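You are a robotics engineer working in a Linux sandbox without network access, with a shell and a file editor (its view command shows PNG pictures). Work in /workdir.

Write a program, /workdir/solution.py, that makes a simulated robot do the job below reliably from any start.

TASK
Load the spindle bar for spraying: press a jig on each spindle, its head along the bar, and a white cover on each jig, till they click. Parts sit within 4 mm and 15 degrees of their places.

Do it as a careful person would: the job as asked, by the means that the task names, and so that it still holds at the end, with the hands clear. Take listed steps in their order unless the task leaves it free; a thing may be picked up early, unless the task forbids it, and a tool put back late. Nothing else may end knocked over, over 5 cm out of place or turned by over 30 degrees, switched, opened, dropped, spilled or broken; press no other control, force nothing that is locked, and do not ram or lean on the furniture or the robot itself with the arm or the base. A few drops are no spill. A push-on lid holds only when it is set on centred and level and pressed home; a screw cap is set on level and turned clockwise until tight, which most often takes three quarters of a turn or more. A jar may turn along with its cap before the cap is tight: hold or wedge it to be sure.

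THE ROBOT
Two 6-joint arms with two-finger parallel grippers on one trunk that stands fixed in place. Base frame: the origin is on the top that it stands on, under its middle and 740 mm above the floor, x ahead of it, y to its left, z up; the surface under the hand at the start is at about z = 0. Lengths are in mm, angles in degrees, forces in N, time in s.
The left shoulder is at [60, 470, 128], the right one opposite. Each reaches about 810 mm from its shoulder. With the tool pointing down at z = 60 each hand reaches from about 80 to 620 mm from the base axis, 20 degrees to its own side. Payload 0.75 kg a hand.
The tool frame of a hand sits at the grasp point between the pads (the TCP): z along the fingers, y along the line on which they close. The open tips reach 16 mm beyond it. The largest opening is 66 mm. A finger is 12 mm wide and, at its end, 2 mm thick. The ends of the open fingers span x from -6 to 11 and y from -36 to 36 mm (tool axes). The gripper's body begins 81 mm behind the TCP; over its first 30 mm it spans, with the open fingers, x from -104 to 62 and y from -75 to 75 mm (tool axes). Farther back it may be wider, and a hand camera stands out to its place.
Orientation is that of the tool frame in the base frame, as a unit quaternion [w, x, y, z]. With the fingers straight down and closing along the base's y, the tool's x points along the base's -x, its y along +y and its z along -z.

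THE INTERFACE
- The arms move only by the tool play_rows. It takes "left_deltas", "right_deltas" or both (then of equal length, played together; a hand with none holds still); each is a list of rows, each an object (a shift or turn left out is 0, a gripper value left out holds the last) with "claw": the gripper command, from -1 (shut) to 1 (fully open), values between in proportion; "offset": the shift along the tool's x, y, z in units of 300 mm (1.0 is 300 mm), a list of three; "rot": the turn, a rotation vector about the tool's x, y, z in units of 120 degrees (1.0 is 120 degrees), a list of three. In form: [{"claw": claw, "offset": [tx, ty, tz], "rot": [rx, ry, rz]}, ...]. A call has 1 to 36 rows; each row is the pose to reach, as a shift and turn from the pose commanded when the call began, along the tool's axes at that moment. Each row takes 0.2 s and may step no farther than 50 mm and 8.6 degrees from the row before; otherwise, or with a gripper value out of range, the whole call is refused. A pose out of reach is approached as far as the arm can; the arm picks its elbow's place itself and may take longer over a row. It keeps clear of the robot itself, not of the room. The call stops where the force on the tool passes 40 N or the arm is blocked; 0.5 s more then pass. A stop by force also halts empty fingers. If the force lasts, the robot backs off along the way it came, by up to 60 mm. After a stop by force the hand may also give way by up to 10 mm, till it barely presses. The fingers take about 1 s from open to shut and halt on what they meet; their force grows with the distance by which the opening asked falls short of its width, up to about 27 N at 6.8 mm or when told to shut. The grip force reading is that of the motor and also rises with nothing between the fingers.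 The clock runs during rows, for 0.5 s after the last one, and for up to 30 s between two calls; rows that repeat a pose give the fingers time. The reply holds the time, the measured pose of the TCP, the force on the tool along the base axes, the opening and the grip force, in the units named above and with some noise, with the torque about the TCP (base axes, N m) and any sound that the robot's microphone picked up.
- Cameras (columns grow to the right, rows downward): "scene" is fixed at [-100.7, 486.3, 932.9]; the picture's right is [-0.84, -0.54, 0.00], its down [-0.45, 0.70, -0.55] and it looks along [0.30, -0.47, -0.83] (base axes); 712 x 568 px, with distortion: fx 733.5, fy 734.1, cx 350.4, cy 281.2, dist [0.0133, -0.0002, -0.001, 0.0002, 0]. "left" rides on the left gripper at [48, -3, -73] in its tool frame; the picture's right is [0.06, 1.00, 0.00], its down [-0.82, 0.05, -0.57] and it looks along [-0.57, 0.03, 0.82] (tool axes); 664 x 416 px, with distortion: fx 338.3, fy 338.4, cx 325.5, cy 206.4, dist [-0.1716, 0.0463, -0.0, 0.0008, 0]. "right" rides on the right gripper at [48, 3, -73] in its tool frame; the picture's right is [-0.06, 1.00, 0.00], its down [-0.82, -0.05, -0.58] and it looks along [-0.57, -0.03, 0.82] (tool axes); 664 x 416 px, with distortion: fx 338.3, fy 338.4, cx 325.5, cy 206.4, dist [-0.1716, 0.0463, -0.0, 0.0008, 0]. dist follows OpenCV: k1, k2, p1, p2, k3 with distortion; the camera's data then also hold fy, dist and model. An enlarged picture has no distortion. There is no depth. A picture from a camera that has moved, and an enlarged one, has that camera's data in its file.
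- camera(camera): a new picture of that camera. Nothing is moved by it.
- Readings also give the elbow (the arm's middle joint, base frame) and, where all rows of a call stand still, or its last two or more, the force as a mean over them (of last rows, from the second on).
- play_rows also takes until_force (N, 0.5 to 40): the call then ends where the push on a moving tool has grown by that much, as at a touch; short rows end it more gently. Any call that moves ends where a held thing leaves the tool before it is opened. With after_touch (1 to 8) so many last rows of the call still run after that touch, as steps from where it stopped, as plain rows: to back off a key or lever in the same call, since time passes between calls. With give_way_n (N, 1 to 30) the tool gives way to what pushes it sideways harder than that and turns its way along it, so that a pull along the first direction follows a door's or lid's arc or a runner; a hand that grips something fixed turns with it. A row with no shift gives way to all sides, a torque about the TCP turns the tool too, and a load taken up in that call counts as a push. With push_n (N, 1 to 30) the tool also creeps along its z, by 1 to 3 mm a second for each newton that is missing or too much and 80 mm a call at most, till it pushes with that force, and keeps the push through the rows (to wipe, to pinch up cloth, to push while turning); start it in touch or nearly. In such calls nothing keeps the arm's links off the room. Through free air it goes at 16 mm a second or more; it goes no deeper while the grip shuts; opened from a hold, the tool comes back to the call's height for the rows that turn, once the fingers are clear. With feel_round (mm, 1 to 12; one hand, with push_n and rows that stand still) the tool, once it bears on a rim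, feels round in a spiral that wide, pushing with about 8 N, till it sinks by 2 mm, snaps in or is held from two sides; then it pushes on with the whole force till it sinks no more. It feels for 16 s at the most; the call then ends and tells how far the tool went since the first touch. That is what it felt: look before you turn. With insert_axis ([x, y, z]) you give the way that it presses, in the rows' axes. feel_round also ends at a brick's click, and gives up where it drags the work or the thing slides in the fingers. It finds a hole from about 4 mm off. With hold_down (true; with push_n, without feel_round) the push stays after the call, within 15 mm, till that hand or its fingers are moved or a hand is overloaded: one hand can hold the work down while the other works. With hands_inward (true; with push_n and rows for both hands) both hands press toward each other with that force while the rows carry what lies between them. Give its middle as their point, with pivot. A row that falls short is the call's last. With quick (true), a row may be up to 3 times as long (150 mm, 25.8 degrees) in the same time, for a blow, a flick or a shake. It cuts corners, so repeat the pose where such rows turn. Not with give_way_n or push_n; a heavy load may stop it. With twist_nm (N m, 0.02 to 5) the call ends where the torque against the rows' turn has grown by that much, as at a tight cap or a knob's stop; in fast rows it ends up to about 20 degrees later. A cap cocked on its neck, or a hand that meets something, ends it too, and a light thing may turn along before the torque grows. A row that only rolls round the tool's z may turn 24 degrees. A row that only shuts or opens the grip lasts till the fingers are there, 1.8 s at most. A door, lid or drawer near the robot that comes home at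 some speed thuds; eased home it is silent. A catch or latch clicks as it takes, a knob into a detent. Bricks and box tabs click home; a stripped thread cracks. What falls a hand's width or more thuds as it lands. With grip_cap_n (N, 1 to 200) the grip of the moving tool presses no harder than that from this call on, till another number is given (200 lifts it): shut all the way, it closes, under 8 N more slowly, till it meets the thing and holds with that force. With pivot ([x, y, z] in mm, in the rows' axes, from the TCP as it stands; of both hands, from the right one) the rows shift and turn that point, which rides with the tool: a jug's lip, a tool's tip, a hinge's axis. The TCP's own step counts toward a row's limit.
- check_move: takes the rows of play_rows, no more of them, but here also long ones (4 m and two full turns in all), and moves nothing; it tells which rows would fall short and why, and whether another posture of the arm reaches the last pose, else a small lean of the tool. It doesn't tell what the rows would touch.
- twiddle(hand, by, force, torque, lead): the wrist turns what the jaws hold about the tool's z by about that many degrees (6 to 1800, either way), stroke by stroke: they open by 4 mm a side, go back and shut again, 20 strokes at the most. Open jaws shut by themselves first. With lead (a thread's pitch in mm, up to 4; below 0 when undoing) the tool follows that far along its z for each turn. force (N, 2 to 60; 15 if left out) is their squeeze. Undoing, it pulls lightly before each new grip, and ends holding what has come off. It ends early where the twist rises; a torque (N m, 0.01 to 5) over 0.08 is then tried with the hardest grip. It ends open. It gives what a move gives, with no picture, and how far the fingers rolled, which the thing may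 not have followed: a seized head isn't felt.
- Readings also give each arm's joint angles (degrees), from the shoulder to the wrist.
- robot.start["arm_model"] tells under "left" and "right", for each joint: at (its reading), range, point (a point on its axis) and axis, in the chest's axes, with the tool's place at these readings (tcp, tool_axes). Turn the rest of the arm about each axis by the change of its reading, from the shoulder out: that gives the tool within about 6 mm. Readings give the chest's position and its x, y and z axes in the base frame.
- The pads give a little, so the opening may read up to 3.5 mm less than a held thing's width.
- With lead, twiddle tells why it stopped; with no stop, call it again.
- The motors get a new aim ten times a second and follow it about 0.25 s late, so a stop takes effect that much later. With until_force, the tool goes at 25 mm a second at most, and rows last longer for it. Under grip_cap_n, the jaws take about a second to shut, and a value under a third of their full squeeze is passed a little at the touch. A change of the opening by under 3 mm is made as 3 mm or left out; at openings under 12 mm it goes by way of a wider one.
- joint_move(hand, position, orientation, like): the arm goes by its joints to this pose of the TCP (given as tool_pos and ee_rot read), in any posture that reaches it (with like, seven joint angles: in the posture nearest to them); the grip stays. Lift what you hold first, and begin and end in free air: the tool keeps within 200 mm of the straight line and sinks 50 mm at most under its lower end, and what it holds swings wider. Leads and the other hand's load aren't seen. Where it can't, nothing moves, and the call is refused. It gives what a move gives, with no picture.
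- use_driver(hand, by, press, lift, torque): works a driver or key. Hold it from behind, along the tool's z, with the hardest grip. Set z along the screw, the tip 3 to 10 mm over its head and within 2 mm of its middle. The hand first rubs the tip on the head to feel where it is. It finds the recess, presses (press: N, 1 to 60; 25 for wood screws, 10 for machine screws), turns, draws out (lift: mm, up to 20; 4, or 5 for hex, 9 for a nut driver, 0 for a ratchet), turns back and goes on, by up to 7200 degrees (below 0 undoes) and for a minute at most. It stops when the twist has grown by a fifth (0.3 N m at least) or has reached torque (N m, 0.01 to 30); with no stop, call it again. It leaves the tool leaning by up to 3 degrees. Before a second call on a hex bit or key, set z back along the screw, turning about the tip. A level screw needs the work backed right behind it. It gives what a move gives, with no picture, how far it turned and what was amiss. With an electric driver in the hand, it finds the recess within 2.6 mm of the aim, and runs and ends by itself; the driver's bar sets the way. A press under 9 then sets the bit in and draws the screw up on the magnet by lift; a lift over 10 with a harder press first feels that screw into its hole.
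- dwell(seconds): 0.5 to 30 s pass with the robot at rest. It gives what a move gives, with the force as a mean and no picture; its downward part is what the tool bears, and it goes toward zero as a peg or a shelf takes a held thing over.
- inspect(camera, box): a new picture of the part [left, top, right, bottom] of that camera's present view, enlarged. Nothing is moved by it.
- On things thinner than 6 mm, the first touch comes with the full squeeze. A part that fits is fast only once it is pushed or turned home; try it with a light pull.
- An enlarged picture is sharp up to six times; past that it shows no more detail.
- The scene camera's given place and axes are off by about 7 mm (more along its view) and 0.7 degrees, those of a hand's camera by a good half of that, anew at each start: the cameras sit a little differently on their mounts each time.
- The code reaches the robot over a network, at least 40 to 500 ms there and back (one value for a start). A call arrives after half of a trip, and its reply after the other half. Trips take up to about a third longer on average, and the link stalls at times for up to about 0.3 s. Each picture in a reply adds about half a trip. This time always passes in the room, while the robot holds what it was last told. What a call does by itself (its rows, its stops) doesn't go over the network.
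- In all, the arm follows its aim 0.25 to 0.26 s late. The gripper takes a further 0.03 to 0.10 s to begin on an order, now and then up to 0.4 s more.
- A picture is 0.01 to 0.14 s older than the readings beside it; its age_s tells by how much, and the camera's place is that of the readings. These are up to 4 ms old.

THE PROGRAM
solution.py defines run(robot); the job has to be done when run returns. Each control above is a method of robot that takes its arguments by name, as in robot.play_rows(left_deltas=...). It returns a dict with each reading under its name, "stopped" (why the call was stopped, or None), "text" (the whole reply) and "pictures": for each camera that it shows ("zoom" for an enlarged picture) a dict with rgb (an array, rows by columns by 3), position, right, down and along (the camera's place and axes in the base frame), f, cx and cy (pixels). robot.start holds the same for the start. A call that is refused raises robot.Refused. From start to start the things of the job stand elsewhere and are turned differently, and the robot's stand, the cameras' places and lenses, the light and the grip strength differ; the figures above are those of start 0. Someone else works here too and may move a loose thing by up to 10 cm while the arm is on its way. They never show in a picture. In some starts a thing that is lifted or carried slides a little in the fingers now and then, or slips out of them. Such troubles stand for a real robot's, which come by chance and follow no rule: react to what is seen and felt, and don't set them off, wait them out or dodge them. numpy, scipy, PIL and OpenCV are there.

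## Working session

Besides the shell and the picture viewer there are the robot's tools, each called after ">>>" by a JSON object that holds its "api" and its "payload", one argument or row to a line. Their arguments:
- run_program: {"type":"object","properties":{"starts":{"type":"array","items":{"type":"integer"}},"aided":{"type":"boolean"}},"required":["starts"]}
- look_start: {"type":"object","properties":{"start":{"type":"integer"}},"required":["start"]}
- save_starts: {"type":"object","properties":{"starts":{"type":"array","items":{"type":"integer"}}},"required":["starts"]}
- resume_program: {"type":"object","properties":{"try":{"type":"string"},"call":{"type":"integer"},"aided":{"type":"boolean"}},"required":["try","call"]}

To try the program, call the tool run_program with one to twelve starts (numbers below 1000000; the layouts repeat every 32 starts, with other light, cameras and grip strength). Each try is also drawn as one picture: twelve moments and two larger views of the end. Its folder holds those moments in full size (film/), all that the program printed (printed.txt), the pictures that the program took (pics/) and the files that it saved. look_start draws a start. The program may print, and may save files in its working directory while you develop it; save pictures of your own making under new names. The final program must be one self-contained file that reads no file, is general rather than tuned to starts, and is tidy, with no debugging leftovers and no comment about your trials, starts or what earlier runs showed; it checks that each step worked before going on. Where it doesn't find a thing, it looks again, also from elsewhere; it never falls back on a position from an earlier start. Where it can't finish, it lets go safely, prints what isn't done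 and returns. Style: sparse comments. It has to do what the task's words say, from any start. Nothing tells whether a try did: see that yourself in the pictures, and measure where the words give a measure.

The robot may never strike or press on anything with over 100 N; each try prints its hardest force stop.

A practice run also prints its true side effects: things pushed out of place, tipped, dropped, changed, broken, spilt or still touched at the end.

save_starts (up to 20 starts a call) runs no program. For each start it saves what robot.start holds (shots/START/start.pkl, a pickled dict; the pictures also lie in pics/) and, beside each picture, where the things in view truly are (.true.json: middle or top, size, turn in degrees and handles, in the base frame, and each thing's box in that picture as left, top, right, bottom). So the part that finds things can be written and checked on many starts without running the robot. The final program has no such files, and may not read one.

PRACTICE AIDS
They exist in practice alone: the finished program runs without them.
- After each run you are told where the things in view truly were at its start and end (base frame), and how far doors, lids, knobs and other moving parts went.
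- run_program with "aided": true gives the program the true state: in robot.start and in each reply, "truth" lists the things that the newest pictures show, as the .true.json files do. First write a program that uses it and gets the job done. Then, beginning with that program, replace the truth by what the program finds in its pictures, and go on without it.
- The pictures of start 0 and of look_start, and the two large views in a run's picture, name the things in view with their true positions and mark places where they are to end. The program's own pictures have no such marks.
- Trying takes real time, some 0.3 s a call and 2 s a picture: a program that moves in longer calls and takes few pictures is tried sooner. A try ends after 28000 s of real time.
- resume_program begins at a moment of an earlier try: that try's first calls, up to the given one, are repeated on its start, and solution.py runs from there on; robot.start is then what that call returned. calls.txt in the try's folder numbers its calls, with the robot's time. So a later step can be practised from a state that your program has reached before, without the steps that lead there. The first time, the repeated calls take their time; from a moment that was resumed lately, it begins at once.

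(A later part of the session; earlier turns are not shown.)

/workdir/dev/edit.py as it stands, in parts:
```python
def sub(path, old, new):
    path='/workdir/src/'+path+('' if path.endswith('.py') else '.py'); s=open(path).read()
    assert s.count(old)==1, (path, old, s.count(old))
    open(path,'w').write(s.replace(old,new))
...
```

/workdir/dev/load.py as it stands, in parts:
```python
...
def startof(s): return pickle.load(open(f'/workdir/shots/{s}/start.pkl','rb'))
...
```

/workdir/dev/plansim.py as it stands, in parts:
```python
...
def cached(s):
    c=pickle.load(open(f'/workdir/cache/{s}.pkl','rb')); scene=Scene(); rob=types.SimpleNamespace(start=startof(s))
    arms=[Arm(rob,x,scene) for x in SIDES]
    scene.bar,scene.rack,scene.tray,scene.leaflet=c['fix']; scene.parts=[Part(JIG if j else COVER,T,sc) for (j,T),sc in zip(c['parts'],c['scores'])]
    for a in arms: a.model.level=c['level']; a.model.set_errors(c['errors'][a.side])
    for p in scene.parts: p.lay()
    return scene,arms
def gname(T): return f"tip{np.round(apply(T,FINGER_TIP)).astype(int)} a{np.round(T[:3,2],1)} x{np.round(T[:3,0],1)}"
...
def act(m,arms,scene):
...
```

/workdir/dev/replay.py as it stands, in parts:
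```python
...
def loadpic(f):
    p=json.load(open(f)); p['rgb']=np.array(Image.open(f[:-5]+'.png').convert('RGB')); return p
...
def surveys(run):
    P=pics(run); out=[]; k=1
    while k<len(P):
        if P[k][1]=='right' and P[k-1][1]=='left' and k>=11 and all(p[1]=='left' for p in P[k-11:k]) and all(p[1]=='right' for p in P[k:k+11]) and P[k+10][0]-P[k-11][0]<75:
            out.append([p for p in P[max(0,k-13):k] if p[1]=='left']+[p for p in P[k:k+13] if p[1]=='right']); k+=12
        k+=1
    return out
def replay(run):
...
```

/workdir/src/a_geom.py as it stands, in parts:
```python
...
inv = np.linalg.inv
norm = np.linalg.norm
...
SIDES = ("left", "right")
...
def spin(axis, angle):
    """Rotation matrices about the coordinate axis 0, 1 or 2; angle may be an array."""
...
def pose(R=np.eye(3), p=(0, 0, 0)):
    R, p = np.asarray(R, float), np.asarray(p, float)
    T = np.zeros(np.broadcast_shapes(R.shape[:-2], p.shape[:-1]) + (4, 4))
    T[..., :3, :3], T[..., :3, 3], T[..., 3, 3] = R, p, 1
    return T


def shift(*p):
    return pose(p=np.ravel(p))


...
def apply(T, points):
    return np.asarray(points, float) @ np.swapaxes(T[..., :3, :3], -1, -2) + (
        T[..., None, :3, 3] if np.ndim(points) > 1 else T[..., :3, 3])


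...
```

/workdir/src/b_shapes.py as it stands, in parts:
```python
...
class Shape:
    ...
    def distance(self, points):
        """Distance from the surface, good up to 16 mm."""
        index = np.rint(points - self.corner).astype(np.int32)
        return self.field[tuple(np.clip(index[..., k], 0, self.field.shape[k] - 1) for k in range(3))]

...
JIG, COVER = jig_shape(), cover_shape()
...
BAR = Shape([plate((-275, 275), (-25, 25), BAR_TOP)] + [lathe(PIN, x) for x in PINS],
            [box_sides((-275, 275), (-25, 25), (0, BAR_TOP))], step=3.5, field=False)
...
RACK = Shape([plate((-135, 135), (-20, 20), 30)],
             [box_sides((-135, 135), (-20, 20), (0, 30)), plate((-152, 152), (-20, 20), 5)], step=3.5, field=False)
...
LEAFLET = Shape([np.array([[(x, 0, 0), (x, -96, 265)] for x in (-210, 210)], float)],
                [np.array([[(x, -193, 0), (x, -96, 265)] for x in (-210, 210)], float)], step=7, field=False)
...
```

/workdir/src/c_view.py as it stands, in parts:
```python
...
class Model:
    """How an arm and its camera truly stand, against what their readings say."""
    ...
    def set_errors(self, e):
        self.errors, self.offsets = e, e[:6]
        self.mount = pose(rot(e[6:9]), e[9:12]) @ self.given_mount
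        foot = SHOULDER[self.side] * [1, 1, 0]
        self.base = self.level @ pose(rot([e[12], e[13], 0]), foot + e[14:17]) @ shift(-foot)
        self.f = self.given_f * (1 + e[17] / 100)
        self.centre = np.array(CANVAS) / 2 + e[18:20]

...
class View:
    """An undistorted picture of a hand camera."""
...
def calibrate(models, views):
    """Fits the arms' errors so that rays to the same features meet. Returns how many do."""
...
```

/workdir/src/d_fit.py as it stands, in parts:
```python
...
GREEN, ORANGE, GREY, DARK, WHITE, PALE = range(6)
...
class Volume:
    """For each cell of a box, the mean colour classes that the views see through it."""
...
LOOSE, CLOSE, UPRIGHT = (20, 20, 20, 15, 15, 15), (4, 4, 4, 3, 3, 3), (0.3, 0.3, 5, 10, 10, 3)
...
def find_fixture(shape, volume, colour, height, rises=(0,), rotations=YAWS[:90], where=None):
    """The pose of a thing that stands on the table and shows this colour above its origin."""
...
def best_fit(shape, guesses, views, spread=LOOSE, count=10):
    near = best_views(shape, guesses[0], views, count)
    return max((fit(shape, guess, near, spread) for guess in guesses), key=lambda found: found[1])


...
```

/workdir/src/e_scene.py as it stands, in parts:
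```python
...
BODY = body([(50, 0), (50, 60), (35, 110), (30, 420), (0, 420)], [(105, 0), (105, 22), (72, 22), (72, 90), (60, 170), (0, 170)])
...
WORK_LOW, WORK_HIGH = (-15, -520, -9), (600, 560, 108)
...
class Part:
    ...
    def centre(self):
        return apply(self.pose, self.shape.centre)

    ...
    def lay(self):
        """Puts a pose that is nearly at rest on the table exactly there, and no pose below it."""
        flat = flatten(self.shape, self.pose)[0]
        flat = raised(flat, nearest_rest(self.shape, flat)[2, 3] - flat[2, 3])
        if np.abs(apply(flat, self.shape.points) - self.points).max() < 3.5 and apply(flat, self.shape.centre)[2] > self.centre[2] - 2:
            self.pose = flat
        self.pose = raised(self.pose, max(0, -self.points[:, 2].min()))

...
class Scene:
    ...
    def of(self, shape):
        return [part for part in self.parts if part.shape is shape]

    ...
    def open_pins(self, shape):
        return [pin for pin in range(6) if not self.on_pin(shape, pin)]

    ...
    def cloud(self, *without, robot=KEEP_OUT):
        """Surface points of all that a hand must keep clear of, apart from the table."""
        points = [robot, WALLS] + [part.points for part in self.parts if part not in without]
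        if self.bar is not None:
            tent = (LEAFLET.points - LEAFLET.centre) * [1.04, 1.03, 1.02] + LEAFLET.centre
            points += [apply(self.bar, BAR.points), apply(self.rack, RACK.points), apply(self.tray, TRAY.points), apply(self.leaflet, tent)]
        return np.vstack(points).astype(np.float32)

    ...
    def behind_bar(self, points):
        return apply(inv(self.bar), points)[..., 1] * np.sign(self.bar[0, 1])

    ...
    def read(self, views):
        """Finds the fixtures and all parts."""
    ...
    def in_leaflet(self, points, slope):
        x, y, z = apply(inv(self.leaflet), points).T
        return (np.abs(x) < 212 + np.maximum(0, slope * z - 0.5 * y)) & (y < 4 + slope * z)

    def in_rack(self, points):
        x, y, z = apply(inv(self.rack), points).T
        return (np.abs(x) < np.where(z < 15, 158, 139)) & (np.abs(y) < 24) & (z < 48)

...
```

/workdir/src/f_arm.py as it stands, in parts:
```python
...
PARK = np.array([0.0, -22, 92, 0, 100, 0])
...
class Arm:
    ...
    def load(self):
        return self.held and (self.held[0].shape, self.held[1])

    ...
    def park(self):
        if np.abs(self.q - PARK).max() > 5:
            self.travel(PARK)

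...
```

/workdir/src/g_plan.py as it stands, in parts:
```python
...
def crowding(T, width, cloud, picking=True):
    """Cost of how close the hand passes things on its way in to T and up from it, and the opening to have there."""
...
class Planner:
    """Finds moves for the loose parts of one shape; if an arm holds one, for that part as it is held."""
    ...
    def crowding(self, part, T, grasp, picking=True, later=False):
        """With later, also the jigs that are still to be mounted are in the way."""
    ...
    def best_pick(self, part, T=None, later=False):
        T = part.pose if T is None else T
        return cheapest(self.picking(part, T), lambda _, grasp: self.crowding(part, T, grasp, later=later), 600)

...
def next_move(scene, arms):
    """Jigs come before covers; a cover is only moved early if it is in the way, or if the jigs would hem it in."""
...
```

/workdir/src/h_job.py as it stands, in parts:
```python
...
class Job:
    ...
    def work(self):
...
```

View /workdir/v/a.jpg

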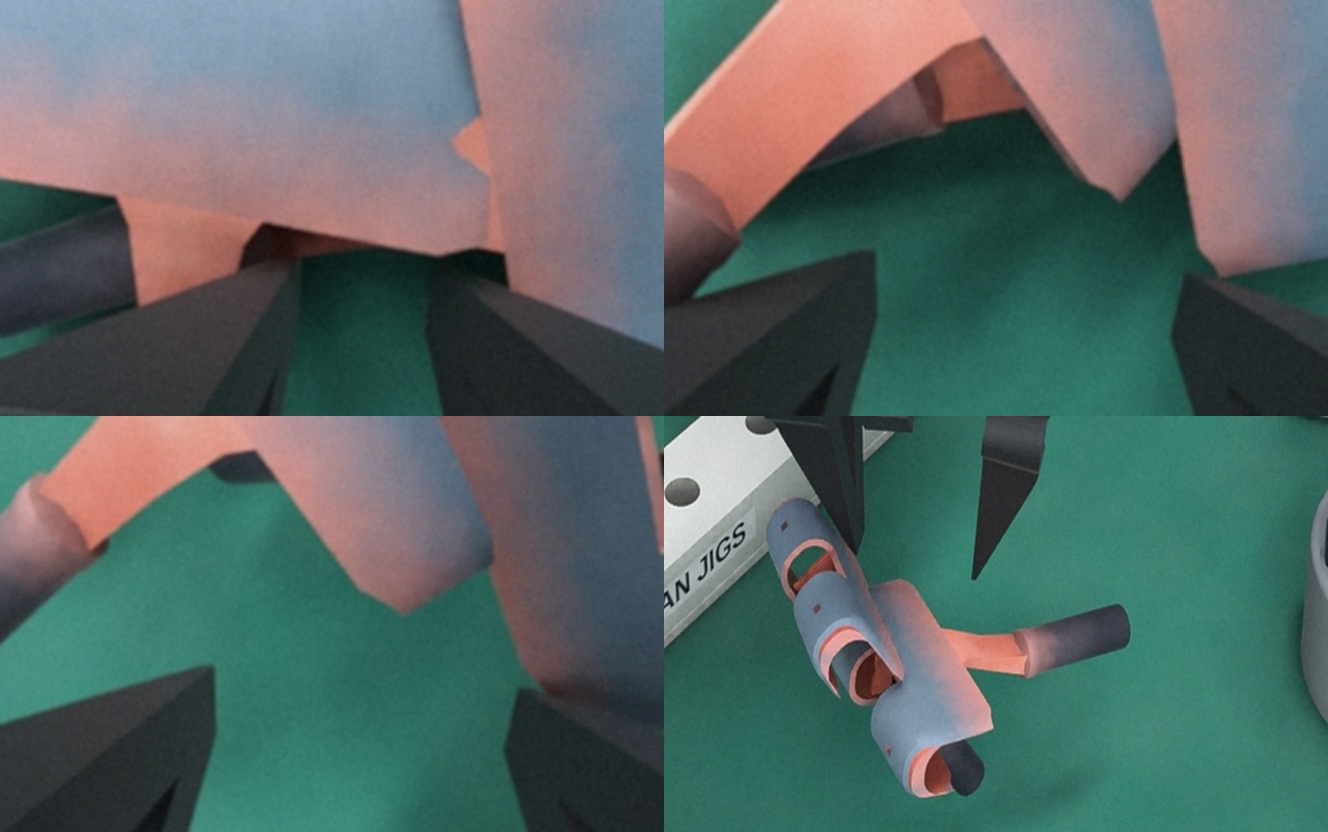

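```bash
cd /workdir && awk '$2>494 && $2<510' runs/027_start68/calls.txt; python dev/t68c.py 2>&1 | cut -c1-300 | head -12
```

```text
280 494.9 s play_rows
281 496.4 s play_rows
282 497.8 s play_rows
283 498.8 s joint_move
284 500.2 s play_rows
285 502.3 s play_rows
286 502.6 s camera
287 506.4 s play_rows
288 509.6 s play_rows
A 0.5310352099464399 [ 1.53  1.    1.6   0.07 -0.87 47.51]
947
0.46 [406.53 215.27 110.73] [-17.59 -59.21  72.2  -67.57 -67.59 -63.17]
0.43 [407.72 215.63 109.98] [-16.46 -60.09  73.46 -74.95 -58.95 -48.94]
0.38 [407.43 221.97 115.11] [-20.65 -63.99  68.04 -70.22 -46.94 -61.84]
0.36 [406.45 215.78 110.58] [-17.81 -59.57  72.24 -86.99 -22.29 -16.88]
0.34 [408.85 224.   115.98] [-21.44 -65.79  66.22 -62.23 -57.06 -79.35]
0.31 [383.57 218.03  84.17] [   1.27   -1.74   -3.17    6.14  -10.91 -169.36]
[[-5.0, 7.0, 68.0], [-3.0, 10.0, 68.0], [-5.0, 10.0, 70.0], [-2.0, 7.0, 68.0], [-1.0, 10.0, 68.0], [-2.0, 10.0, 70.0], [0.0, 7.0, 68.0], [2.0, 10.0, 68.0], [0.0, 10.0, 70.0], [3.0, 7.0, 68.0], [5.0, 10.0, 68.0], [3.0, 10.0, 70.0], [5.0, 1.0, 51.0], [5.0, 3.0, 48.0], [5.0, 3.0, 51.0], [5.0, 5.0, 48.0
[[-16.0, 9.0, 68.0], [-13.0, 9.0, 70.0], [-14.0, 11.0, 68.0], [-16.0, 9.0, 71.0], [-13.0, 9.0, 72.0], [-13.0, 11.0, 70.0], [-16.0, 9.0, 73.0], [-13.0, 9.0, 75.0], [-13.0, 11.0, 73.0], [-15.0, 9.0, 75.0], [-13.0, 9.0, 77.0], [-13.0, 11.0, 76.0], [-20.0, -9.0, 78.0], [-18.0, -11.0, 78.0], [-18.0, -9.0
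```

View /workdir/v/a.jpg

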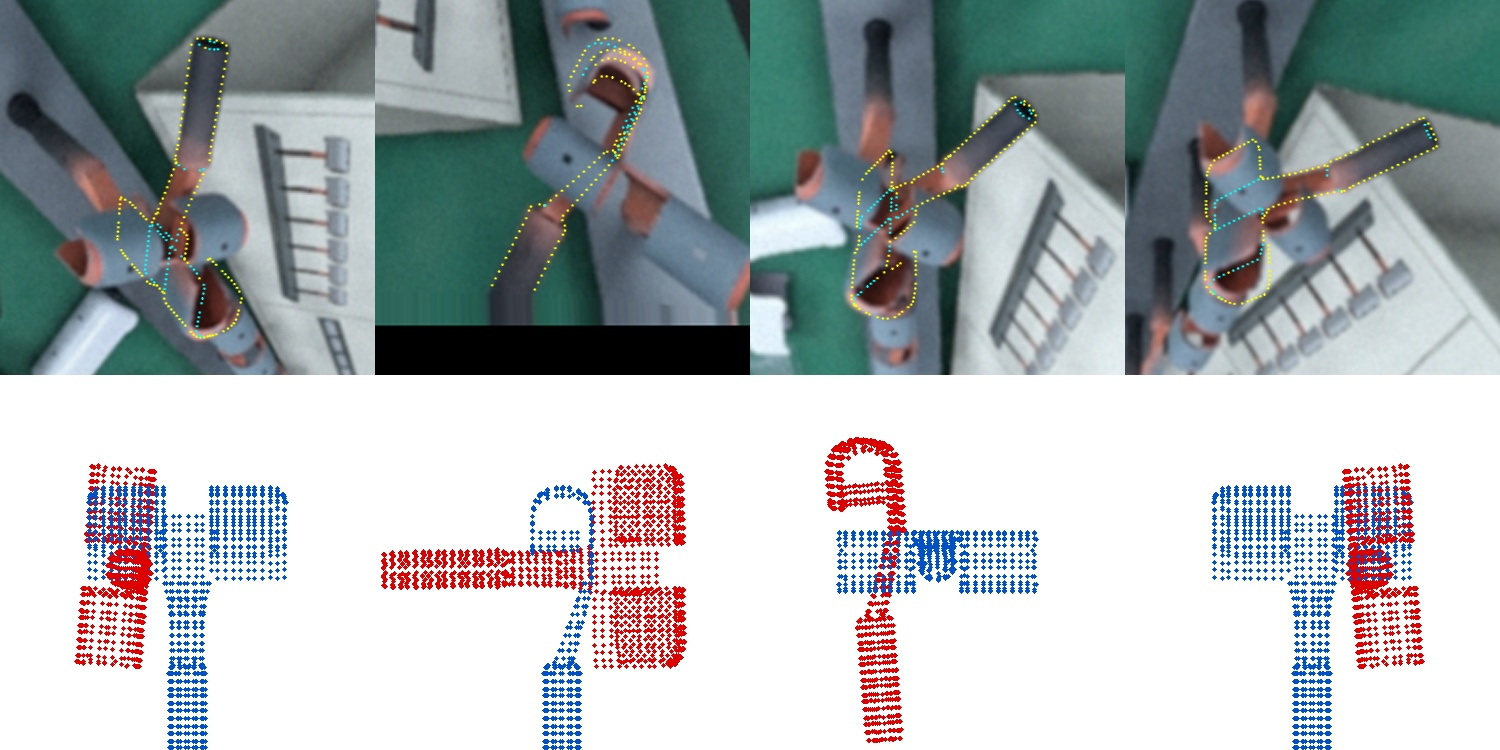

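```bash
cd /workdir && cp old/src_035/*.py src/ && cat > dev/checks.py <<'E'
exec(open('/workdir/dev/replay.py').read())
for run in sys.argv[1:]:
    s=int(run.split('start')[1])
    k=next(k for k in (s,s%32,s%32+32,s%32+64,0) if os.path.exists(f'/workdir/shots/{k}'))
    start=dict(startof(k)); start['pictures']={x:loadpic(f'/workdir/runs/{run}/pics/000_{x}.json') for x in SIDES}
    models={x:Model(x,start) for x in SIDES}; S=surveys(run)
    mk=lambda L:[View(loadpic(f),models[x],66.) for n,x,f in L]
    v0=mk(S[0]); n=calibrate(list(models.values()),v0)
    out=[]
    sc=Scene()
    for vs in (v0,mk(S[-1])):
        V=Volume(vs,WORK_LOW,WORK_HIGH)
        bar,score=best_fit(BAR,[find_fixture(BAR,V,GREY,16,(-1,0,1))],vs,UPRIGHT,12)
        wrong=best_fit(BAR,[bar@shift(90,0,0)],vs,UPRIGHT,12)[1], best_fit(BAR,[bar@shift(30,40,0)],vs,UPRIGHT,12)[1]
        out.append((round(score,2),np.round(wrong,2)))
    print(run,len(v0),n,out,flush=True)
E
ls -d runs/03[2-6]_start* | xargs -n1 basename | xargs -P4 -n4 python dev/checks.py 2>&1 | sort | cut -c1-150
```

```text
032_start102 26 1936 [(0.47, array([0.42, 0.11])), (0.46, array([0.37, 0.15]))]
032_start105 26 1095 [(0.4, array([0.35, 0.11])), (0.33, array([0.26, 0.08]))]
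032_start106 26 650 [(0.31, array([0.3 , 0.15])), (0.28, array([0.24, 0.14]))]
032_start112 26 1983 [(0.43, array([0.33, 0.12])), (0.25, array([0.26, 0.07]))]
032_start118 26 1168 [(0.34, array([0.31, 0.11])), (0.26, array([0.25, 0.09]))]
032_start127 26 1847 [(0.57, array([0.46, 0.11])), (0.4, array([0.34, 0.09]))]
033_start103 26 2287 [(0.55, array([0.48, 0.07])), (0.4, array([0.34, 0.1 ]))]
033_start117 26 2290 [(0.56, array([0.46, 0.1 ])), (0.39, array([0.34, 0.08]))]
033_start119 26 1728 [(0.66, array([0.56, 0.13])), (0.47, array([0.38, 0.09]))]
033_start96 26 1044 [(0.42, array([0.39, 0.1 ])), (0.3, array([0.27, 0.08]))]
033_start97 26 1163 [(0.41, array([0.38, 0.13])), (0.38, array([0.34, 0.05]))]
033_start99 26 1331 [(0.58, array([0.43, 0.09])), (0.44, array([0.37, 0.07]))]
034_start104 26 511 [(0.69, array([0.63, 0.16])), (0.57, array([0.45, 0.16]))]
034_start108 26 1779 [(0.57, array([0.45, 0.1 ])), (0.43, array([0.39, 0.12]))]
034_start113 26 2145 [(0.6, array([0.54, 0.12])), (0.44, array([0.39, 0.07]))]
034_start115 26 1507 [(0.5, array([0.42, 0.08])), (0.39, array([0.34, 0.06]))]
034_start120 26 2068 [(0.58, array([0.48, 0.09])), (0.42, array([0.37, 0.1 ]))]
034_start122 26 1801 [(0.58, array([0.51, 0.12])), (0.48, array([0.39, 0.09]))]
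035_start107 26 2435 [(0.67, array([0.58, 0.12])), (0.47, array([0.43, 0.09]))]
035_start123 26 1750 [(0.58, array([0.5 , 0.14])), (0.39, array([0.36, 0.09]))]
035_start124 26 1653 [(0.37, array([0.33, 0.09])), (0.33, array([0.32, 0.08]))]
035_start125 26 1908 [(0.6, array([0.55, 0.09])), (0.42, array([0.34, 0.08]))]
035_start126 26 1549 [(0.61, array([0.55, 0.13])), (0.43, array([0.35, 0.12]))]
035_start98 26 1256 [(0.52, array([0.48, 0.12])), (0.4, array([0.38, 0.09]))]
036_start133 26 775 [(0.53, array([0.48, 0.13])), (0.44, array([0.35, 0.08]))]
036_start141 26 1534 [(0.43, array([0.4 , 0.13])), (0.31, array([0.29, 0.09]))]
036_start142 26 2357 [(0.55, array([0.47, 0.1 ])), (0.34, array([0.28, 0.07]))]
036_start143 26 1883 [(0.52, array([0.46, 0.12])), (0.43, array([0.38, 0.07]))]
036_start146 26 2062 [(0.51, array([0.42, 0.14])), (0.43, array([0.35, 0.09]))]
036_start148 26 1170 [(0.31, array([0.25, 0.08])), (0.24, array([0.21, 0.07]))]
```

```bash
cd /workdir && cat dev/edit.py && python - <<'E'
import sys; sys.path.insert(0,'/workdir/dev')
from edit import sub
sub('f_arm','''class Trouble(Exception):
    """A step didn't work."""


class NoWay(Trouble):
    """A move wasn't begun."""


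''','')
sub('h_job','''class Lost(Trouble):
    """Things aren't where they were seen."""


''','')
sub('a_geom','''SIDES = ("left", "right")

''','''SIDES = ("left", "right")


class Trouble(Exception):
    """A step didn't work."""


class NoWay(Trouble):
    """A move wasn't begun."""


class Lost(Trouble):
    """Things aren't where they were seen."""

''')
sub('e_scene','''        if self.bar is None:
            self.bar = bar
''','''        if self.bar is None:
            if score < 0.18:
                raise Lost("the spindle bar isn't found")
            self.bar = bar
''')
sub('h_job','''        self.touched = False        # whether anything has been handled since the last survey

    def tour(self, scatter):
        """Pictures of the whole table."""
        views = []
''','''        self.touched = False        # whether anything has been handled since the last survey
        self.toured = False

    def tour(self):
        """Pictures of the whole table, each time from other places."""
        views, scatter = [], self.toured * np.array([5, 2, 3, 5, 4, 12])
        self.toured = True
''')
sub('h_job','''self.random.normal(0, scatter * np.array([5, 2, 3, 5, 4, 12]))''','''self.random.normal(0, scatter)''')
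sub('h_job','''        first = self.scene.bar is None
        views = self.tour(0 if first else 1)
        if first:
            calibrate([arm.model for arm in self.arms], views)
        self.scene.read(views)
        if first:
            level = self.scene.level()
            for arm in self.arms:
                arm.model.level = level
                arm.model.set_errors(arm.model.errors)
''','''        first, models = self.scene.bar is None, [arm.model for arm in self.arms]
        views = self.tour()
        if first and calibrate(models, views) < 400:
            views += self.tour()
            calibrate(models, views)
        self.scene.read(views)
        if first:
            level = self.scene.level()
            for model in models:
                model.level = level
                model.set_errors(model.errors)
''')
E
ls cache; nproc; ls shots | tr '\n' ' '; cat shots/68/pics/000_scene.true.json | head -c 900
```

```text
def sub(path, old, new):
    path='/workdir/src/'+path+('' if path.endswith('.py') else '.py'); s=open(path).read()
    assert s.count(old)==1, (path, old, s.count(old))
    open(path,'w').write(s.replace(old,new))
def between(path, a, b, new):
    path='/workdir/src/'+path+('' if path.endswith('.py') else '.py'); s=open(path).read()
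    assert s.count(a)==1, (path, a, s.count(a))
    i=s.index(a); j=s.index(b,i+1) if b else len(s)
    open(path,'w').write(s[:i]+new+s[j:])
0.pkl
1.pkl
10.pkl
11.pkl
12.pkl
13.pkl
14.pkl
15.pkl
16.pkl
17.pkl
18.pkl
19.pkl
2.pkl
20.pkl
21.pkl
22.pkl
23.pkl
24.pkl
25.pkl
26.pkl
27.pkl
28.pkl
29.pkl
3.pkl
30.pkl
31.pkl
4.pkl
5.pkl
6.pkl
7.pkl
8.pkl
9.pkl
2
0 1 10 11 12 13 14 15 16 17 18 19 2 20 21 22 23 24 25 26 27 28 29 3 30 31 4 5 6 68 7 8 9 {"time_s": 0.0, "things": [{"name": "clean jig", "centre": [409.0, 169.0, 47.0], "size": [66.0, 20.0, 100.0], "yaw": -92.0, "tilt": 155, "foot_top_z": [-2.0, 96.0], "box": [170, 298, 211, 345]}, {"name": "clean jig", "centre": [106.0, 164.0, 9.0], "size": [66.0, 20.0, 100.0], "yaw": 119.0, "tilt": 86, "foot_top_z": [-5.0, 24.0], "box": [300, 398, 377, 442]}, {"name": "clean jig", "centre": [113.0, 137.0, 11.0], "size": [66.0, 20.0, 100.0], "yaw": -153.0, "tilt": 91, "foot_top_z": [0.0, 23.0], "box": [318, 383, 370, 444]}, {"name": "clean jig", "centre": [205.0, 134.0, 19.0], "size": [66.0, 20.0, 100.0], "yaw": 173.0, "tilt": 75, "foot_top_z": [-21.0, 58.0], "box": [268, 359, 327, 409]}, {"name": "clean jig", "centre": [144.0, -9.0, 8.0], "size": [66.0, 20.0, 100.0], "yaw": 91.0, "tilt": 87, "foot_top_z": [-4.0, 21.0], "box": [357, 325, 423, 369]}, {"name": "clean jig", "centre": [443.0, 
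```

```bash
cd /workdir && cat > dev/dist.py <<'E'
exec(open('/workdir/dev/plansim.py').read().split("if __name__")[0])
im=np.full((700,1100,3),255,np.uint8)
px=lambda q:(int(550-q[1]),int(650-q[0]))
for s in range(32):
    scene,arms=cached(s)
    o=np.array([scene.bar[0,3]-385,scene.bar[1,3],0])
    f=lambda T:np.round(T[:2,3]-o[:2]).astype(int).tolist()
    print(s,np.round(scene.bar[:2,3]),'rack',f(scene.rack),'tray',f(scene.tray),'leaf',f(scene.leaflet),' '.join(f"{'JC'[p.shape is COVER]}{p.centre[2]:.0f}" for p in scene.parts if p.centre[2]>14))
    for p in scene.parts: cv2.circle(im,px(p.centre-o),4 if p.centre[2]<14 else 6,(0,0,220) if p.shape is JIG else (200,80,0),-1 if p.centre[2]<14 else 2)
    if s<4:
        for q in scene.cloud(*scene.parts,robot=BODY)[::3]:
            if q[2]<30: cv2.circle(im,px(q-o),1,(150,150,150),-1)
cv2.imwrite('/workdir/v/a.jpg',im)
E
python dev/dist.py
```

```text
0 [434.  51.] rack [245, 170] tray [235, -170] leaf [441, 20] C20
1 [430.  49.] rack [244, 170] tray [236, -171] leaf [454, -48] J15 J19 C19 C19
2 [429.  46.] rack [247, 171] tray [281, -202] leaf [442, 3] J15 J31 J50 C20 C20
3 [387.   2.] rack [244, 169] tray [236, -172] leaf [472, -71] 
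4 [386.  -3.] rack [245, 170] tray [236, -170] leaf [425, -26] J19 J51
5 [382.   0.] rack [245, 169] tray [235, -170] leaf [455, -38] J15 J30
6 [437.  53.] rack [244, 170] tray [279, -224] leaf [429, 38] C19
7 [435.   1.] rack [245, 170] tray [235, -171] leaf [420, -61] C15
8 [436.  50.] rack [246, 170] tray [234, -169] leaf [436, 48] J17 J50
9 [430.  49.] rack [246, 170] tray [235, -168] leaf [435, 66] C19
10 [387.  48.] rack [246, 170] tray [235, -170] leaf [451, -45] J30 J16
11 [381.  -5.] rack [247, 171] tray [234, -168] leaf [443, 9] J44 C19
12 [431.  47.] rack [245, 170] tray [236, -172] leaf [454, -87] C20 C20
13 [438.  53.] rack [244, 169] tray [249, -169] leaf [454, 1] J33 C19
14 [387.   0.] rack [245, 170] tray [235, -170] leaf [462, 72] J55
15 [433.  48.] rack [245, 170] tray [237, -170] leaf [452, -63] J16
16 [386.  49.] rack [245, 169] tray [237, -170] leaf [454, 89] C19
17 [435.  51.] rack [245, 170] tray [235, -170] leaf [446, 24] J22
18 [439.  50.] rack [245, 170] tray [236, -169] leaf [448, 8] J16
19 [387.   1.] rack [244, 170] tray [236, -171] leaf [470, -63] J40 J21
20 [438.   7.] rack [244, 169] tray [236, -171] leaf [435, 66] J33 J55 C19
21 [381.  -1.] rack [245, 170] tray [235, -171] leaf [453, -58] J43 C19
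22 [436.  57.] rack [242, 167] tray [238, -172] leaf [428, 74] J29 J36
23 [436.  49.] rack [245, 171] tray [235, -169] leaf [440, 24] J44 C19
24 [388.  -0.] rack [245, 169] tray [235, -171] leaf [458, 47] J19 C19
25 [441.  48.] rack [247, 172] tray [234, -168] leaf [438, -8] J19 C17 C20
26 [437.  51.] rack [245, 170] tray [236, -170] leaf [466, -124] J18
27 [435.  43.] rack [247, 172] tray [234, -167] leaf [436, 23] J34 C19
28 [438.  -3.] rack [245, 170] tray [235, -170] leaf [441, 110] J28 C19
29 [385.  -0.] rack [245, 169] tray [246, -161] leaf [439, -78] C19 C19 C20
30 [435.  54.] rack [244, 169] tray [236, -171] leaf [439, -134] J40 C19
31 [391.  -4.] rack [247, 171] tray [232, -169] leaf [436, -11] J15 J26 J20 C18
```

View /workdir/v/a.jpg

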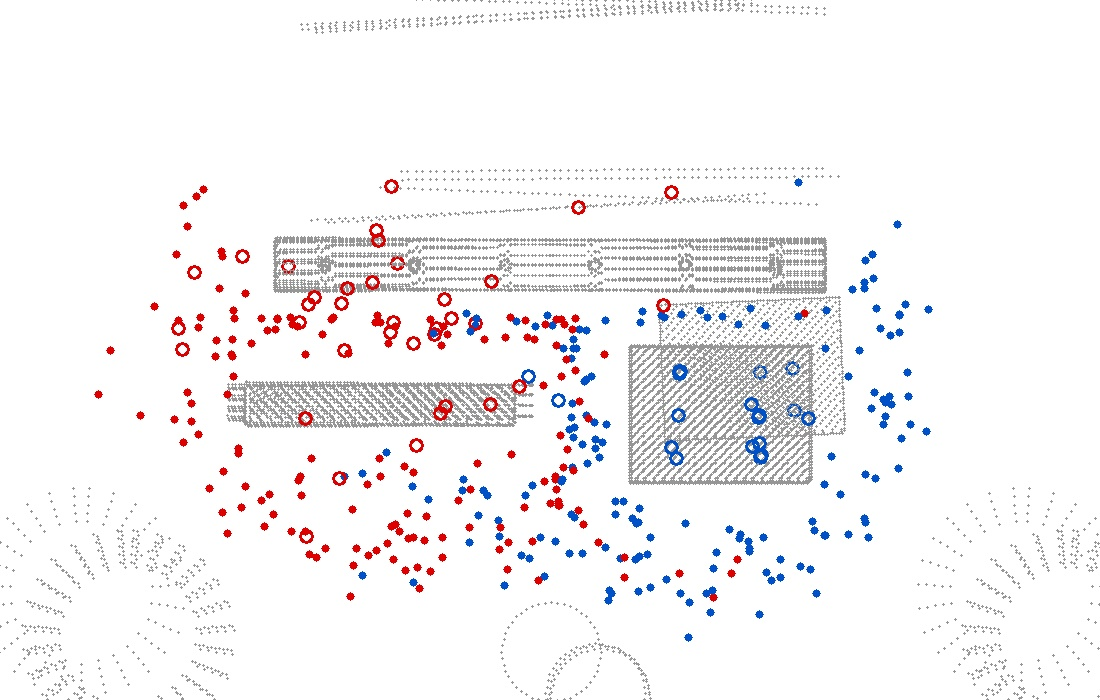

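```bash
cd /workdir && cat > dev/synth.py <<'E'
exec(open('/workdir/dev/plansim.py').read().split("if __name__")[0])
POOL=[]
for s in range(32):
    c=pickle.load(open(f'/workdir/cache/{s}.pkl','rb')); bar=c['fix'][0]
    for (j,T),sc in zip(c['parts'],c['scores']):
        p=Part(JIG if j else COVER,shift(-bar[0,3],-bar[1,3],0)@T,sc); p.lay(); POOL.append(p)
def synth(n):
    r=np.random.default_rng(n); scene,arms=cached(n%32); scene.parts=[]
    o=shift(scene.bar[0,3],scene.bar[1,3],0); fix=scene.cloud(robot=BODY)
    for shape in (JIG,COVER):
        while len(scene.of(shape))<6:
            p=POOL[r.integers(len(POOL))]
            if p.shape is not shape: continue
            T=o@p.pose; c=apply(T,shape.centre); flat=c[2]<14
            if flat: T=shift(*(c[:2]+r.uniform(-25,25,2)),0)@pose(spin(2,r.uniform(0,360)))@shift(-c[0],-c[1],0)@T
            d=shape.distance(apply(inv(T),fix)); c=apply(T,shape.centre)
            local=apply(inv(scene.tray),c); intray=abs(local[0])<90 and abs(local[1])<68
            if flat and (d.min()<1.5 or intray or scene.in_leaflet(c[None],0)[0] or scene.in_rack(c[None])[0] or norm(c[:2])<95 or c[0]<25): continue
            if not flat and (d.min()>3 or (d<1).sum()>(25 if shape is JIG else 150)): continue
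            if any(shape.distance(apply(inv(T),q.points)).min()<2 for q in scene.parts): continue
            scene.parts.append(Part(shape,T,0.6))
    return scene,arms
def play(s,verbose=False):
    scene,arms=synth(s); out=[]; T0=time.time()
    for a in arms:
        try: a.park()
        except NoWay: out.append('!!PARK')
    for it in range(40):
        if not scene.open_pins(COVER): break
        t=time.time(); m=next_move(scene,arms)
        if m.part is None:
            out.append('STUCK'+str([('JC'[p.shape is COVER],p.centre.round().astype(int).tolist()) for p in scene.parts if p.pin is None and (p.shape is JIG or not scene.open_pins(JIG))])); break
        k='JC'[m.part.shape is COVER]; pick=crowding(m.part.pose@m.grasp.pose,m.grasp.width,scene.cloud(m.part)); bad=act(m,arms,scene)
        if verbose: print(s,k,m.grasp.width,m.arm.side[0],m.part.centre.round(),'->',m.pin if m.rest is None else (m.rest[:2,3].round(),'N' if m.goal is None else m.goal[2,2].round(2)),f'{m.cost:.1f} pick {pick[0]:.1f}',gname(m.grasp.pose),f'{time.time()-t:.1f}s',bad)
        bad=[b for b in bad if b!='aside']
        if pick[0]>10 or bad or m.cost>40: out.append(f"{k}{('n' if m.grasp.centred else 's') if m.pin is None else m.pin}:{m.cost:.0f}({pick[0]:.0f})"+''.join('!'+b for b in bad))
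        m.part.pose=m.goal if m.rest is None else m.rest; m.part.pin=m.pin; m.part.moves+=1; m.part.score=1
    print(s,it,' '.join(out),f'{time.time()-T0:.0f}s',flush=True)
    return scene,arms
if __name__=='__main__':
    for s in map(int,sys.argv[2:]): play(s,sys.argv[1]=='v')
E
export OMP_NUM_THREADS=1 OPENBLAS_NUM_THREADS=1; (seq 0 79 | xargs -P2 -n5 python dev/synth.py q > /tmp/synth.txt 2>&1; echo done) 
```

```text
Still running in the background as job /tmp/bash_jobs.1000/33d74ca45308 (pid 11140).
```

```bash
sort -n /tmp/synth.txt | cut -c1-200
```

```text
0 17  31s
1 19  42s
2 19  33s
3 18  58s
4 18  46s
5 17  28s
6 18  44s
7 17  37s
8 18  32s
9 16  32s
10 19  56s
11 18  30s
12 19  49s
13 7 J3:61(0) Js:68(0) J4:61(0) STUCK[('J', [516, 212, 43])] 27s
14 19  45s
15 16  32s
16 17  43s
17 16  31s
18 18  46s
19 18  57s
20 6 J1:61(0) J2:61(0) STUCK[('J', [511, -115, 44])] 32s
21 19  58s
22 18  32s
23 17  29s
24 17  45s
25 20 Cs:42(4) 45s
26 16  40s
27 5 J0:61(0) J2:62(1) STUCK[('J', [507, -78, 44])] 23s
28 20  49s
29 18  38s
30 17  36s
31 19  49s
32 15  33s
33 18  44s
34 17  34s
35 18  46s
36 6 J3:61(0) J4:63(1) STUCK[('J', [464, 155, 43])] 23s
37 15 STUCK[('C', [200, -121, 19]), ('C', [232, -128, 19])] 40s
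38 7 J5:17(13) J0:61(0) J2:61(0) STUCK[('J', [509, -69, 44])] 40s
39 18  37s
40 19 Js:28(20) 43s
41 19  35s
42 17  45s
43 19  39s
44 19  30s
45 17  32s
46 18  52s
47 18  31s
48 18  35s
49 21  31s
50 18  26s
51 19  51s
52 18  30s
53 16  44s
54 18  34s
55 17  22s
56 17  36s
57 16  27s
58 15  35s
59 17  41s
60 18  28s
```

```bash
cd /workdir && cat > dev/lean.py <<'E'
exec(open('/workdir/dev/synth.py').read().split("if __name__")[0])
def report(tag,scene,arms):
    for p in scene.of(JIG):
        if p.centre[2]>25:
            d={n:round(float(JIG.distance(apply(inv(p.pose)@T,sh.points)).min()),1) for n,T,sh in (('bar',scene.bar,BAR),('rack',scene.rack,RACK),('leaf',scene.leaflet,LEAFLET))}
            P=Planner(scene,arms,JIG); i,c=P.best_pick(p)
            print(tag,p.centre.round(),'z',p.pose[:3,2].round(2),'x',p.pose[:3,0].round(2),'behind',round(scene.behind_bar(p.centre)),{k:v for k,v in d.items() if v<10},'gap',round(-apply(inv(scene.leaflet),scene.bar[:3,3]+[0,p.centre[1]-scene.bar[1,3],0])[1]),'pick',round(c,1),i and (arms[i[0]].side,gname(JIG.grasps.poses[i[1]])))
for s in range(32): report(s,*cached(s))
for s in (13,20,27,36,38): report(f'S{s}',*synth(s))
E
OMP_NUM_THREADS=1 python dev/lean.py | cut -c1-230
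```

```text
Traceback (most recent call last):
  File "/workdir/dev/lean.py", line 1, in <module>
    exec(open('/workdir/dev/synth.py').read().split("if __name__")[0])
    ~~~~^^^^^^^^^^^^^^^^^^^^^^^^^^^^^^^^^^^^^^^^^^^^^^^^^^^^^^^^^^^^^^
  File "<string>", line 1
    exec(open('/workdir/dev/plansim.py').read().split("
                                                      ^
SyntaxError: unterminated string literal (detected at line 1)
```

```bash
cd /workdir && sed -i "1s/.*/exec(open('\/workdir\/dev\/synth.py').read().split(\"\\\\nif __name__\")[0])/" dev/lean.py && head -1 dev/lean.py && OMP_NUM_THREADS=1 python dev/lean.py | cut -c1-230; sort -n /tmp/synth.txt | tail -19 | grep -v '^[0-9]* [0-9]*  [0-9]*s'
```

```text
exec(open('/workdir/dev/synth.py').read().split("\nif __name__")[0])
2 [430. 199.  31.] z [ 0.98 -0.1  -0.16] x [-0.09 -1.    0.04] behind 0 {'bar': 0.0, 'leaf': 0.0} gap -47 pick 0.4 ('left', 'tip[ 0  6 29] a[0.  0.9 0.5] x[ 0.   0.5 -0.9]')
2 [437. 353.  50.] z [ 0.01  0.01 -1.  ] x [-0.86 -0.5  -0.01] behind 6 {'bar': 7.8} gap -36 pick 0.3 ('left', 'tip[ 0 -6 29] a[ 0.  -0.9  0.5] x[ 0.  -0.5 -0.9]')
4 [411. 169.  51.] z [ 0.43  0.06 -0.9 ] x [ 0.49 -0.85  0.18] behind 26 {'bar': 0.0, 'leaf': 0.0} gap -49 pick 1.3 ('left', 'tip[ 0  1 27] a[0.  0.7 0.7] x[ 0.   0.7 -0.7]')
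5 [110. 244.  30.] z [-0.83  0.28 -0.49] x [0.32 0.95 0.01] behind -271 {} gap -101 pick 0.5 ('left', 'tip[ 0  5 31] a[0.  0.7 0.7] x[ 0.   0.7 -0.7]')
8 [403. 286.  50.] z [ 0. -0.  1.] x [-0.86 -0.51  0.  ] behind -33 {'bar': 2.0} gap -74 pick 1.5 ('left', 'tip[ 0  6 28] a[ 0.   0.8 -0.6] x[-0.  -0.6 -0.8]')
10 [301. 253.  30.] z [ 0.55  0.83 -0.  ] x [ 0.83 -0.55 -0.01] behind -86 {'rack': 1.0} gap -43 pick 1.5 ('left', 'tip[ 0  2 25] a[-0.2  0.8 -0.6] x[ 0.1 -0.6 -0.8]')
11 [ 453. -126.   44.] z [-0.56 -0.03 -0.83] x [-0.05  1.    0.  ] behind 74 {'leaf': 0.0} gap -63 pick 14.9 ('right', 'tip[ 0  2 33] a[0.  0.9 0.5] x[ 0.   0.5 -0.9]')
13 [403. 159.  33.] z [-0.63  0.78 -0.  ] x [ 0. -0. -1.] behind -34 {} gap -61 pick 4.7 ('left', 'tip[ 7  0 24] a[ 1.  -0.  -0.3] x[0.3 0.  1. ]')
14 [247.  60.  55.] z [0.   0.01 1.  ] x [ 1.   -0.01 -0.  ] behind -140 {'rack': 0.0} gap -77 pick 2.3 ('left', 'tip[-17   0  78] a[ 0.  0. -1.] x[1. 0. 0.]')
19 [238. 111.  40.] z [ 0.64  0.77 -0.  ] x [ 0.77 -0.64 -0.01] behind -148 {'rack': 0.0} gap -77 pick 1.5 ('left', 'tip[ 1  5 26] a[0.3 1.  0. ] x[ 0.  0. -1.]')
20 [354. 375.  33.] z [-0.17 -0.81 -0.56] x [-0.98  0.21  0.  ] behind -82 {} gap -53 pick 0.3 ('left', 'tip[ 0  9 26] a[0. 1. 0.] x[ 0.  0. -1.]')
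20 [297. 111.  55.] z [ 0. -0.  1.] x [ 1.   -0.05 -0.  ] behind -140 {'rack': 0.0} gap -50 pick 2.2 ('left', 'tip[-17   0  78] a[ 0.  0. -1.] x[-1.  0. -0.]')
21 [459. 157.  43.] z [-0.59 -0.02 -0.81] x [-0.02  1.   -0.  ] behind 78 {'leaf': 0.0} gap -66 pick 10.0 ('left', 'tip[-1  0 33] a[-0.6  0.4  0.7] x[-0.6  0.4 -0.7]')
22 [420. 115.  29.] z [0.86 0.18 0.48] x [ 0.22  0.72 -0.66] behind -15 {'bar': 1.0} gap -44 pick 2.5 ('left', 'tip[ 4 -6 17] a[ 0.5 -0.8 -0.3] x[-0.1  0.2 -1. ]')
22 [413. 259.  36.] z [0.57 0.53 0.62] x [ 0.4   0.48 -0.78] behind -19 {'bar': 0.0} gap -38 pick 3.6 ('left', 'tip[ 1 -1 25] a[ 0.7 -0.4 -0.6] x[-0.5  0.3 -0.8]')
23 [494.  20.  44.] z [-0.52  0.05 -0.85] x [ 0.09  1.   -0.  ] behind 58 {'bar': 0.0, 'leaf': 0.0} gap -49 pick 12.8 ('left', 'tip[ 0  5 26] a[0. 1. 0.] x[ 0.  0. -1.]')
27 [313.  74.  34.] z [ 0.07 -0.8  -0.59] x [-1.   -0.09 -0.  ] behind -122 {'rack': 2.0} gap -51 pick 0.2 ('left', 'tip[ 0  5 31] a[0.  0.7 0.7] x[ 0.   0.7 -0.7]')
28 [472. 170.  28.] z [0.47 0.88 0.11] x [-0.65  0.43 -0.63] behind 34 {'bar': 0.0, 'leaf': 0.0} gap -56 pick 6.2 ('left', 'tip[ 2 -3 33] a[ 0.5 -0.8  0.3] x[ 0.1 -0.2 -1. ]')
30 [282. 298.  40.] z [ 0.27  0.96 -0.  ] x [ 0.96 -0.27 -0.01] behind -151 {'rack': 0.0} gap -28 pick 1.6 ('left', 'tip[ 1  5 26] a[0.3 1.  0. ] x[ 0.  0. -1.]')
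31 [ 351. -118.   26.] z [ 0.89 -0.46 -0.  ] x [-0.46 -0.89 -0.01] behind -39 {'bar': 0.0} gap -49 pick 3.4 ('right', 'tip[-2  3 31] a[-0.5  0.8 -0.3] x[ 0.1 -0.2 -1. ]')
S13 [516. 212.  43.] z [-0.59 -0.02 -0.81] x [-0.02  1.   -0.  ] behind 79 {'leaf': 0.0} gap -58 pick inf None
S20 [ 511. -115.   44.] z [-0.56 -0.03 -0.83] x [-0.05  1.    0.  ] behind 72 {'leaf': 2.0} gap -48 pick inf None
S20 [299.  67.  55.] z [0.   0.01 1.  ] x [ 1.   -0.01 -0.  ] behind -139 {'rack': 0.0} gap -50 pick 2.3 ('left', 'tip[-17   0  78] a[ 0.  0. -1.] x[1. 0. 0.]')
S27 [507. -78.  44.] z [-0.56 -0.03 -0.83] x [-0.05  1.    0.  ] behind 74 {'leaf': 0.0} gap -36 pick inf None
S36 [464. 155.  43.] z [-0.59 -0.02 -0.81] x [-0.02  1.   -0.  ] behind 79 {'leaf': 0.0} gap -48 pick inf None
S38 [509. -69.  44.] z [-0.56 -0.03 -0.83] x [-0.05  1.    0.  ] behind 72 {'leaf': 1.0} gap -49 pick inf None
```

```bash
cd /workdir && cat > dev/lean2.py <<'E'
exec(open('/workdir/dev/plansim.py').read().split("if __name__")[0])
def leaning(scene,y,tilt,yaw,face,push=0):
    L=scene.leaflet
    # leaflet faces +y (toward the robot); jig upside down, socket toward -y
    T=pose(spin(2,yaw)@spin(0,180+tilt)@spin(2,face))
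    P=apply(T,JIG.points); T=shift(0,0,-P[:,2].min())@T; P=apply(T,JIG.points)
    T=shift(0,-(P[:,1]+P[:,2]*96/265).min()-push,0)@T
    T=L@shift(y,0,0)@T
    return T if JIG.distance(apply(inv(T)@scene.bar,BAR.points)).min()>0 else None
if __name__=='__main__':
  for s in map(int,sys.argv[1:]):
    scene,arms=cached(s); row=[]
    for tilt,face in itertools.product((25,34,42),(0,180)):
        r=[]
        for y in (-150,-75,0,75,150):
            T=leaning(scene,y,tilt,0,face)
            if T is None: r.append('  -'); continue
            p=Part(JIG,T,0.6); scene.parts=[p]
            P=Planner(scene,arms,JIG); i,c=P.best_pick(p); r.append(f'{c:3.0f}')
        row.append(' '.join(r))
    print(f'{s:2d}',scene.bar[:2,3].round(),round(apply(inv(scene.leaflet),scene.bar[:3,3])[1]),' | '.join(row),flush=True)
E
export OMP_NUM_THREADS=1; (echo 11 21 23 5 13 20; echo 3 16 17 26 28 31) | xargs -P2 -L1 python dev/lean2.py
```

```text
11 [381.  -5.] 58   6   6   6   6   6 |   5   5   5   5   6 |   3   -   -   -   - |   3   -   -   -   - |   -   -   -   -   - |   -   -   -   -   -
 3 [387.   2.] 86   6   6   6   6   6 |   5   5   5   5   5 |   3   3   3   3   3 |   3   3   3   3   3 |   2   2   2   2   2 |   2   2   2   2   2
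21 [381.  -1.] 68   6   6   6   6   6 |   5   5   5   5   5 |   3   3   3   3   3 |   3   3   3   3   3 |   -   2   -   -   - |   -   2   -   -   -
16 [386.  49.] 66   6   5   6   6   6 |   5   5   5   5   6 |   3   3   3   3   3 |   3   3   3   3   3 |   -   -   -   -   2 |   -   -   -   -   2
23 [436.  49.] 52   -   -   6   6   6 |   -   -   5   5   6 |   -   -   -   -   4 |   -   -   -   -   4 |   -   -   -   -   - |   -   -   -   -   -
17 [435.  51.] 57   -   6   6   6   6 |   -   5   5   5   6 |   -   -   -   3   4 |   -   -   -   3   4 |   -   -   -   -   2 |   -   -   -   -   2
 5 [382.   0.] 74   6   5   6   6   6 |   5   5   5   5   5 |   -   -   3   3   3 |   -   -   3   3   3 |   -   -   -   2   2 |   -   -   -   2   2
26 [437.  51.] 75   6   6   6   6   6 |   5   5   5   6   5 |   3   3   3   4   3 |   3   3   3   4   3 |   2   2   2   2   - |   2   2   2   2   -
13 [438.  53.] 69   6   6   6   6   6 |   5   5   5   5   5 |   3   3   3   3   - |   3   3   3   3   - |   2   -   -   -   - |   2   -   -   -   -
28 [438.  -3.] 57   6   6   6   6   6 |   5   5   5   5   6 |   -   -   -   -   - |   -   -   -   -   - |   -   -   -   -   - |   -   -   -   2   -
20 [438.   7.] 49   6   6   6   6   6 |   5   6   5   5   5 |   -   -   -   -   - |   -   -   -   -   - |   -   -   -   -   - |   -   -   -   -   -
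31 [391.  -4.] 51   6   5   6   6   6 |   5   5   5   5   5 |   -   -   -   -   - |   -   -   -   -   - |   -   -   -   -   - |   -   -   -   -   -
```

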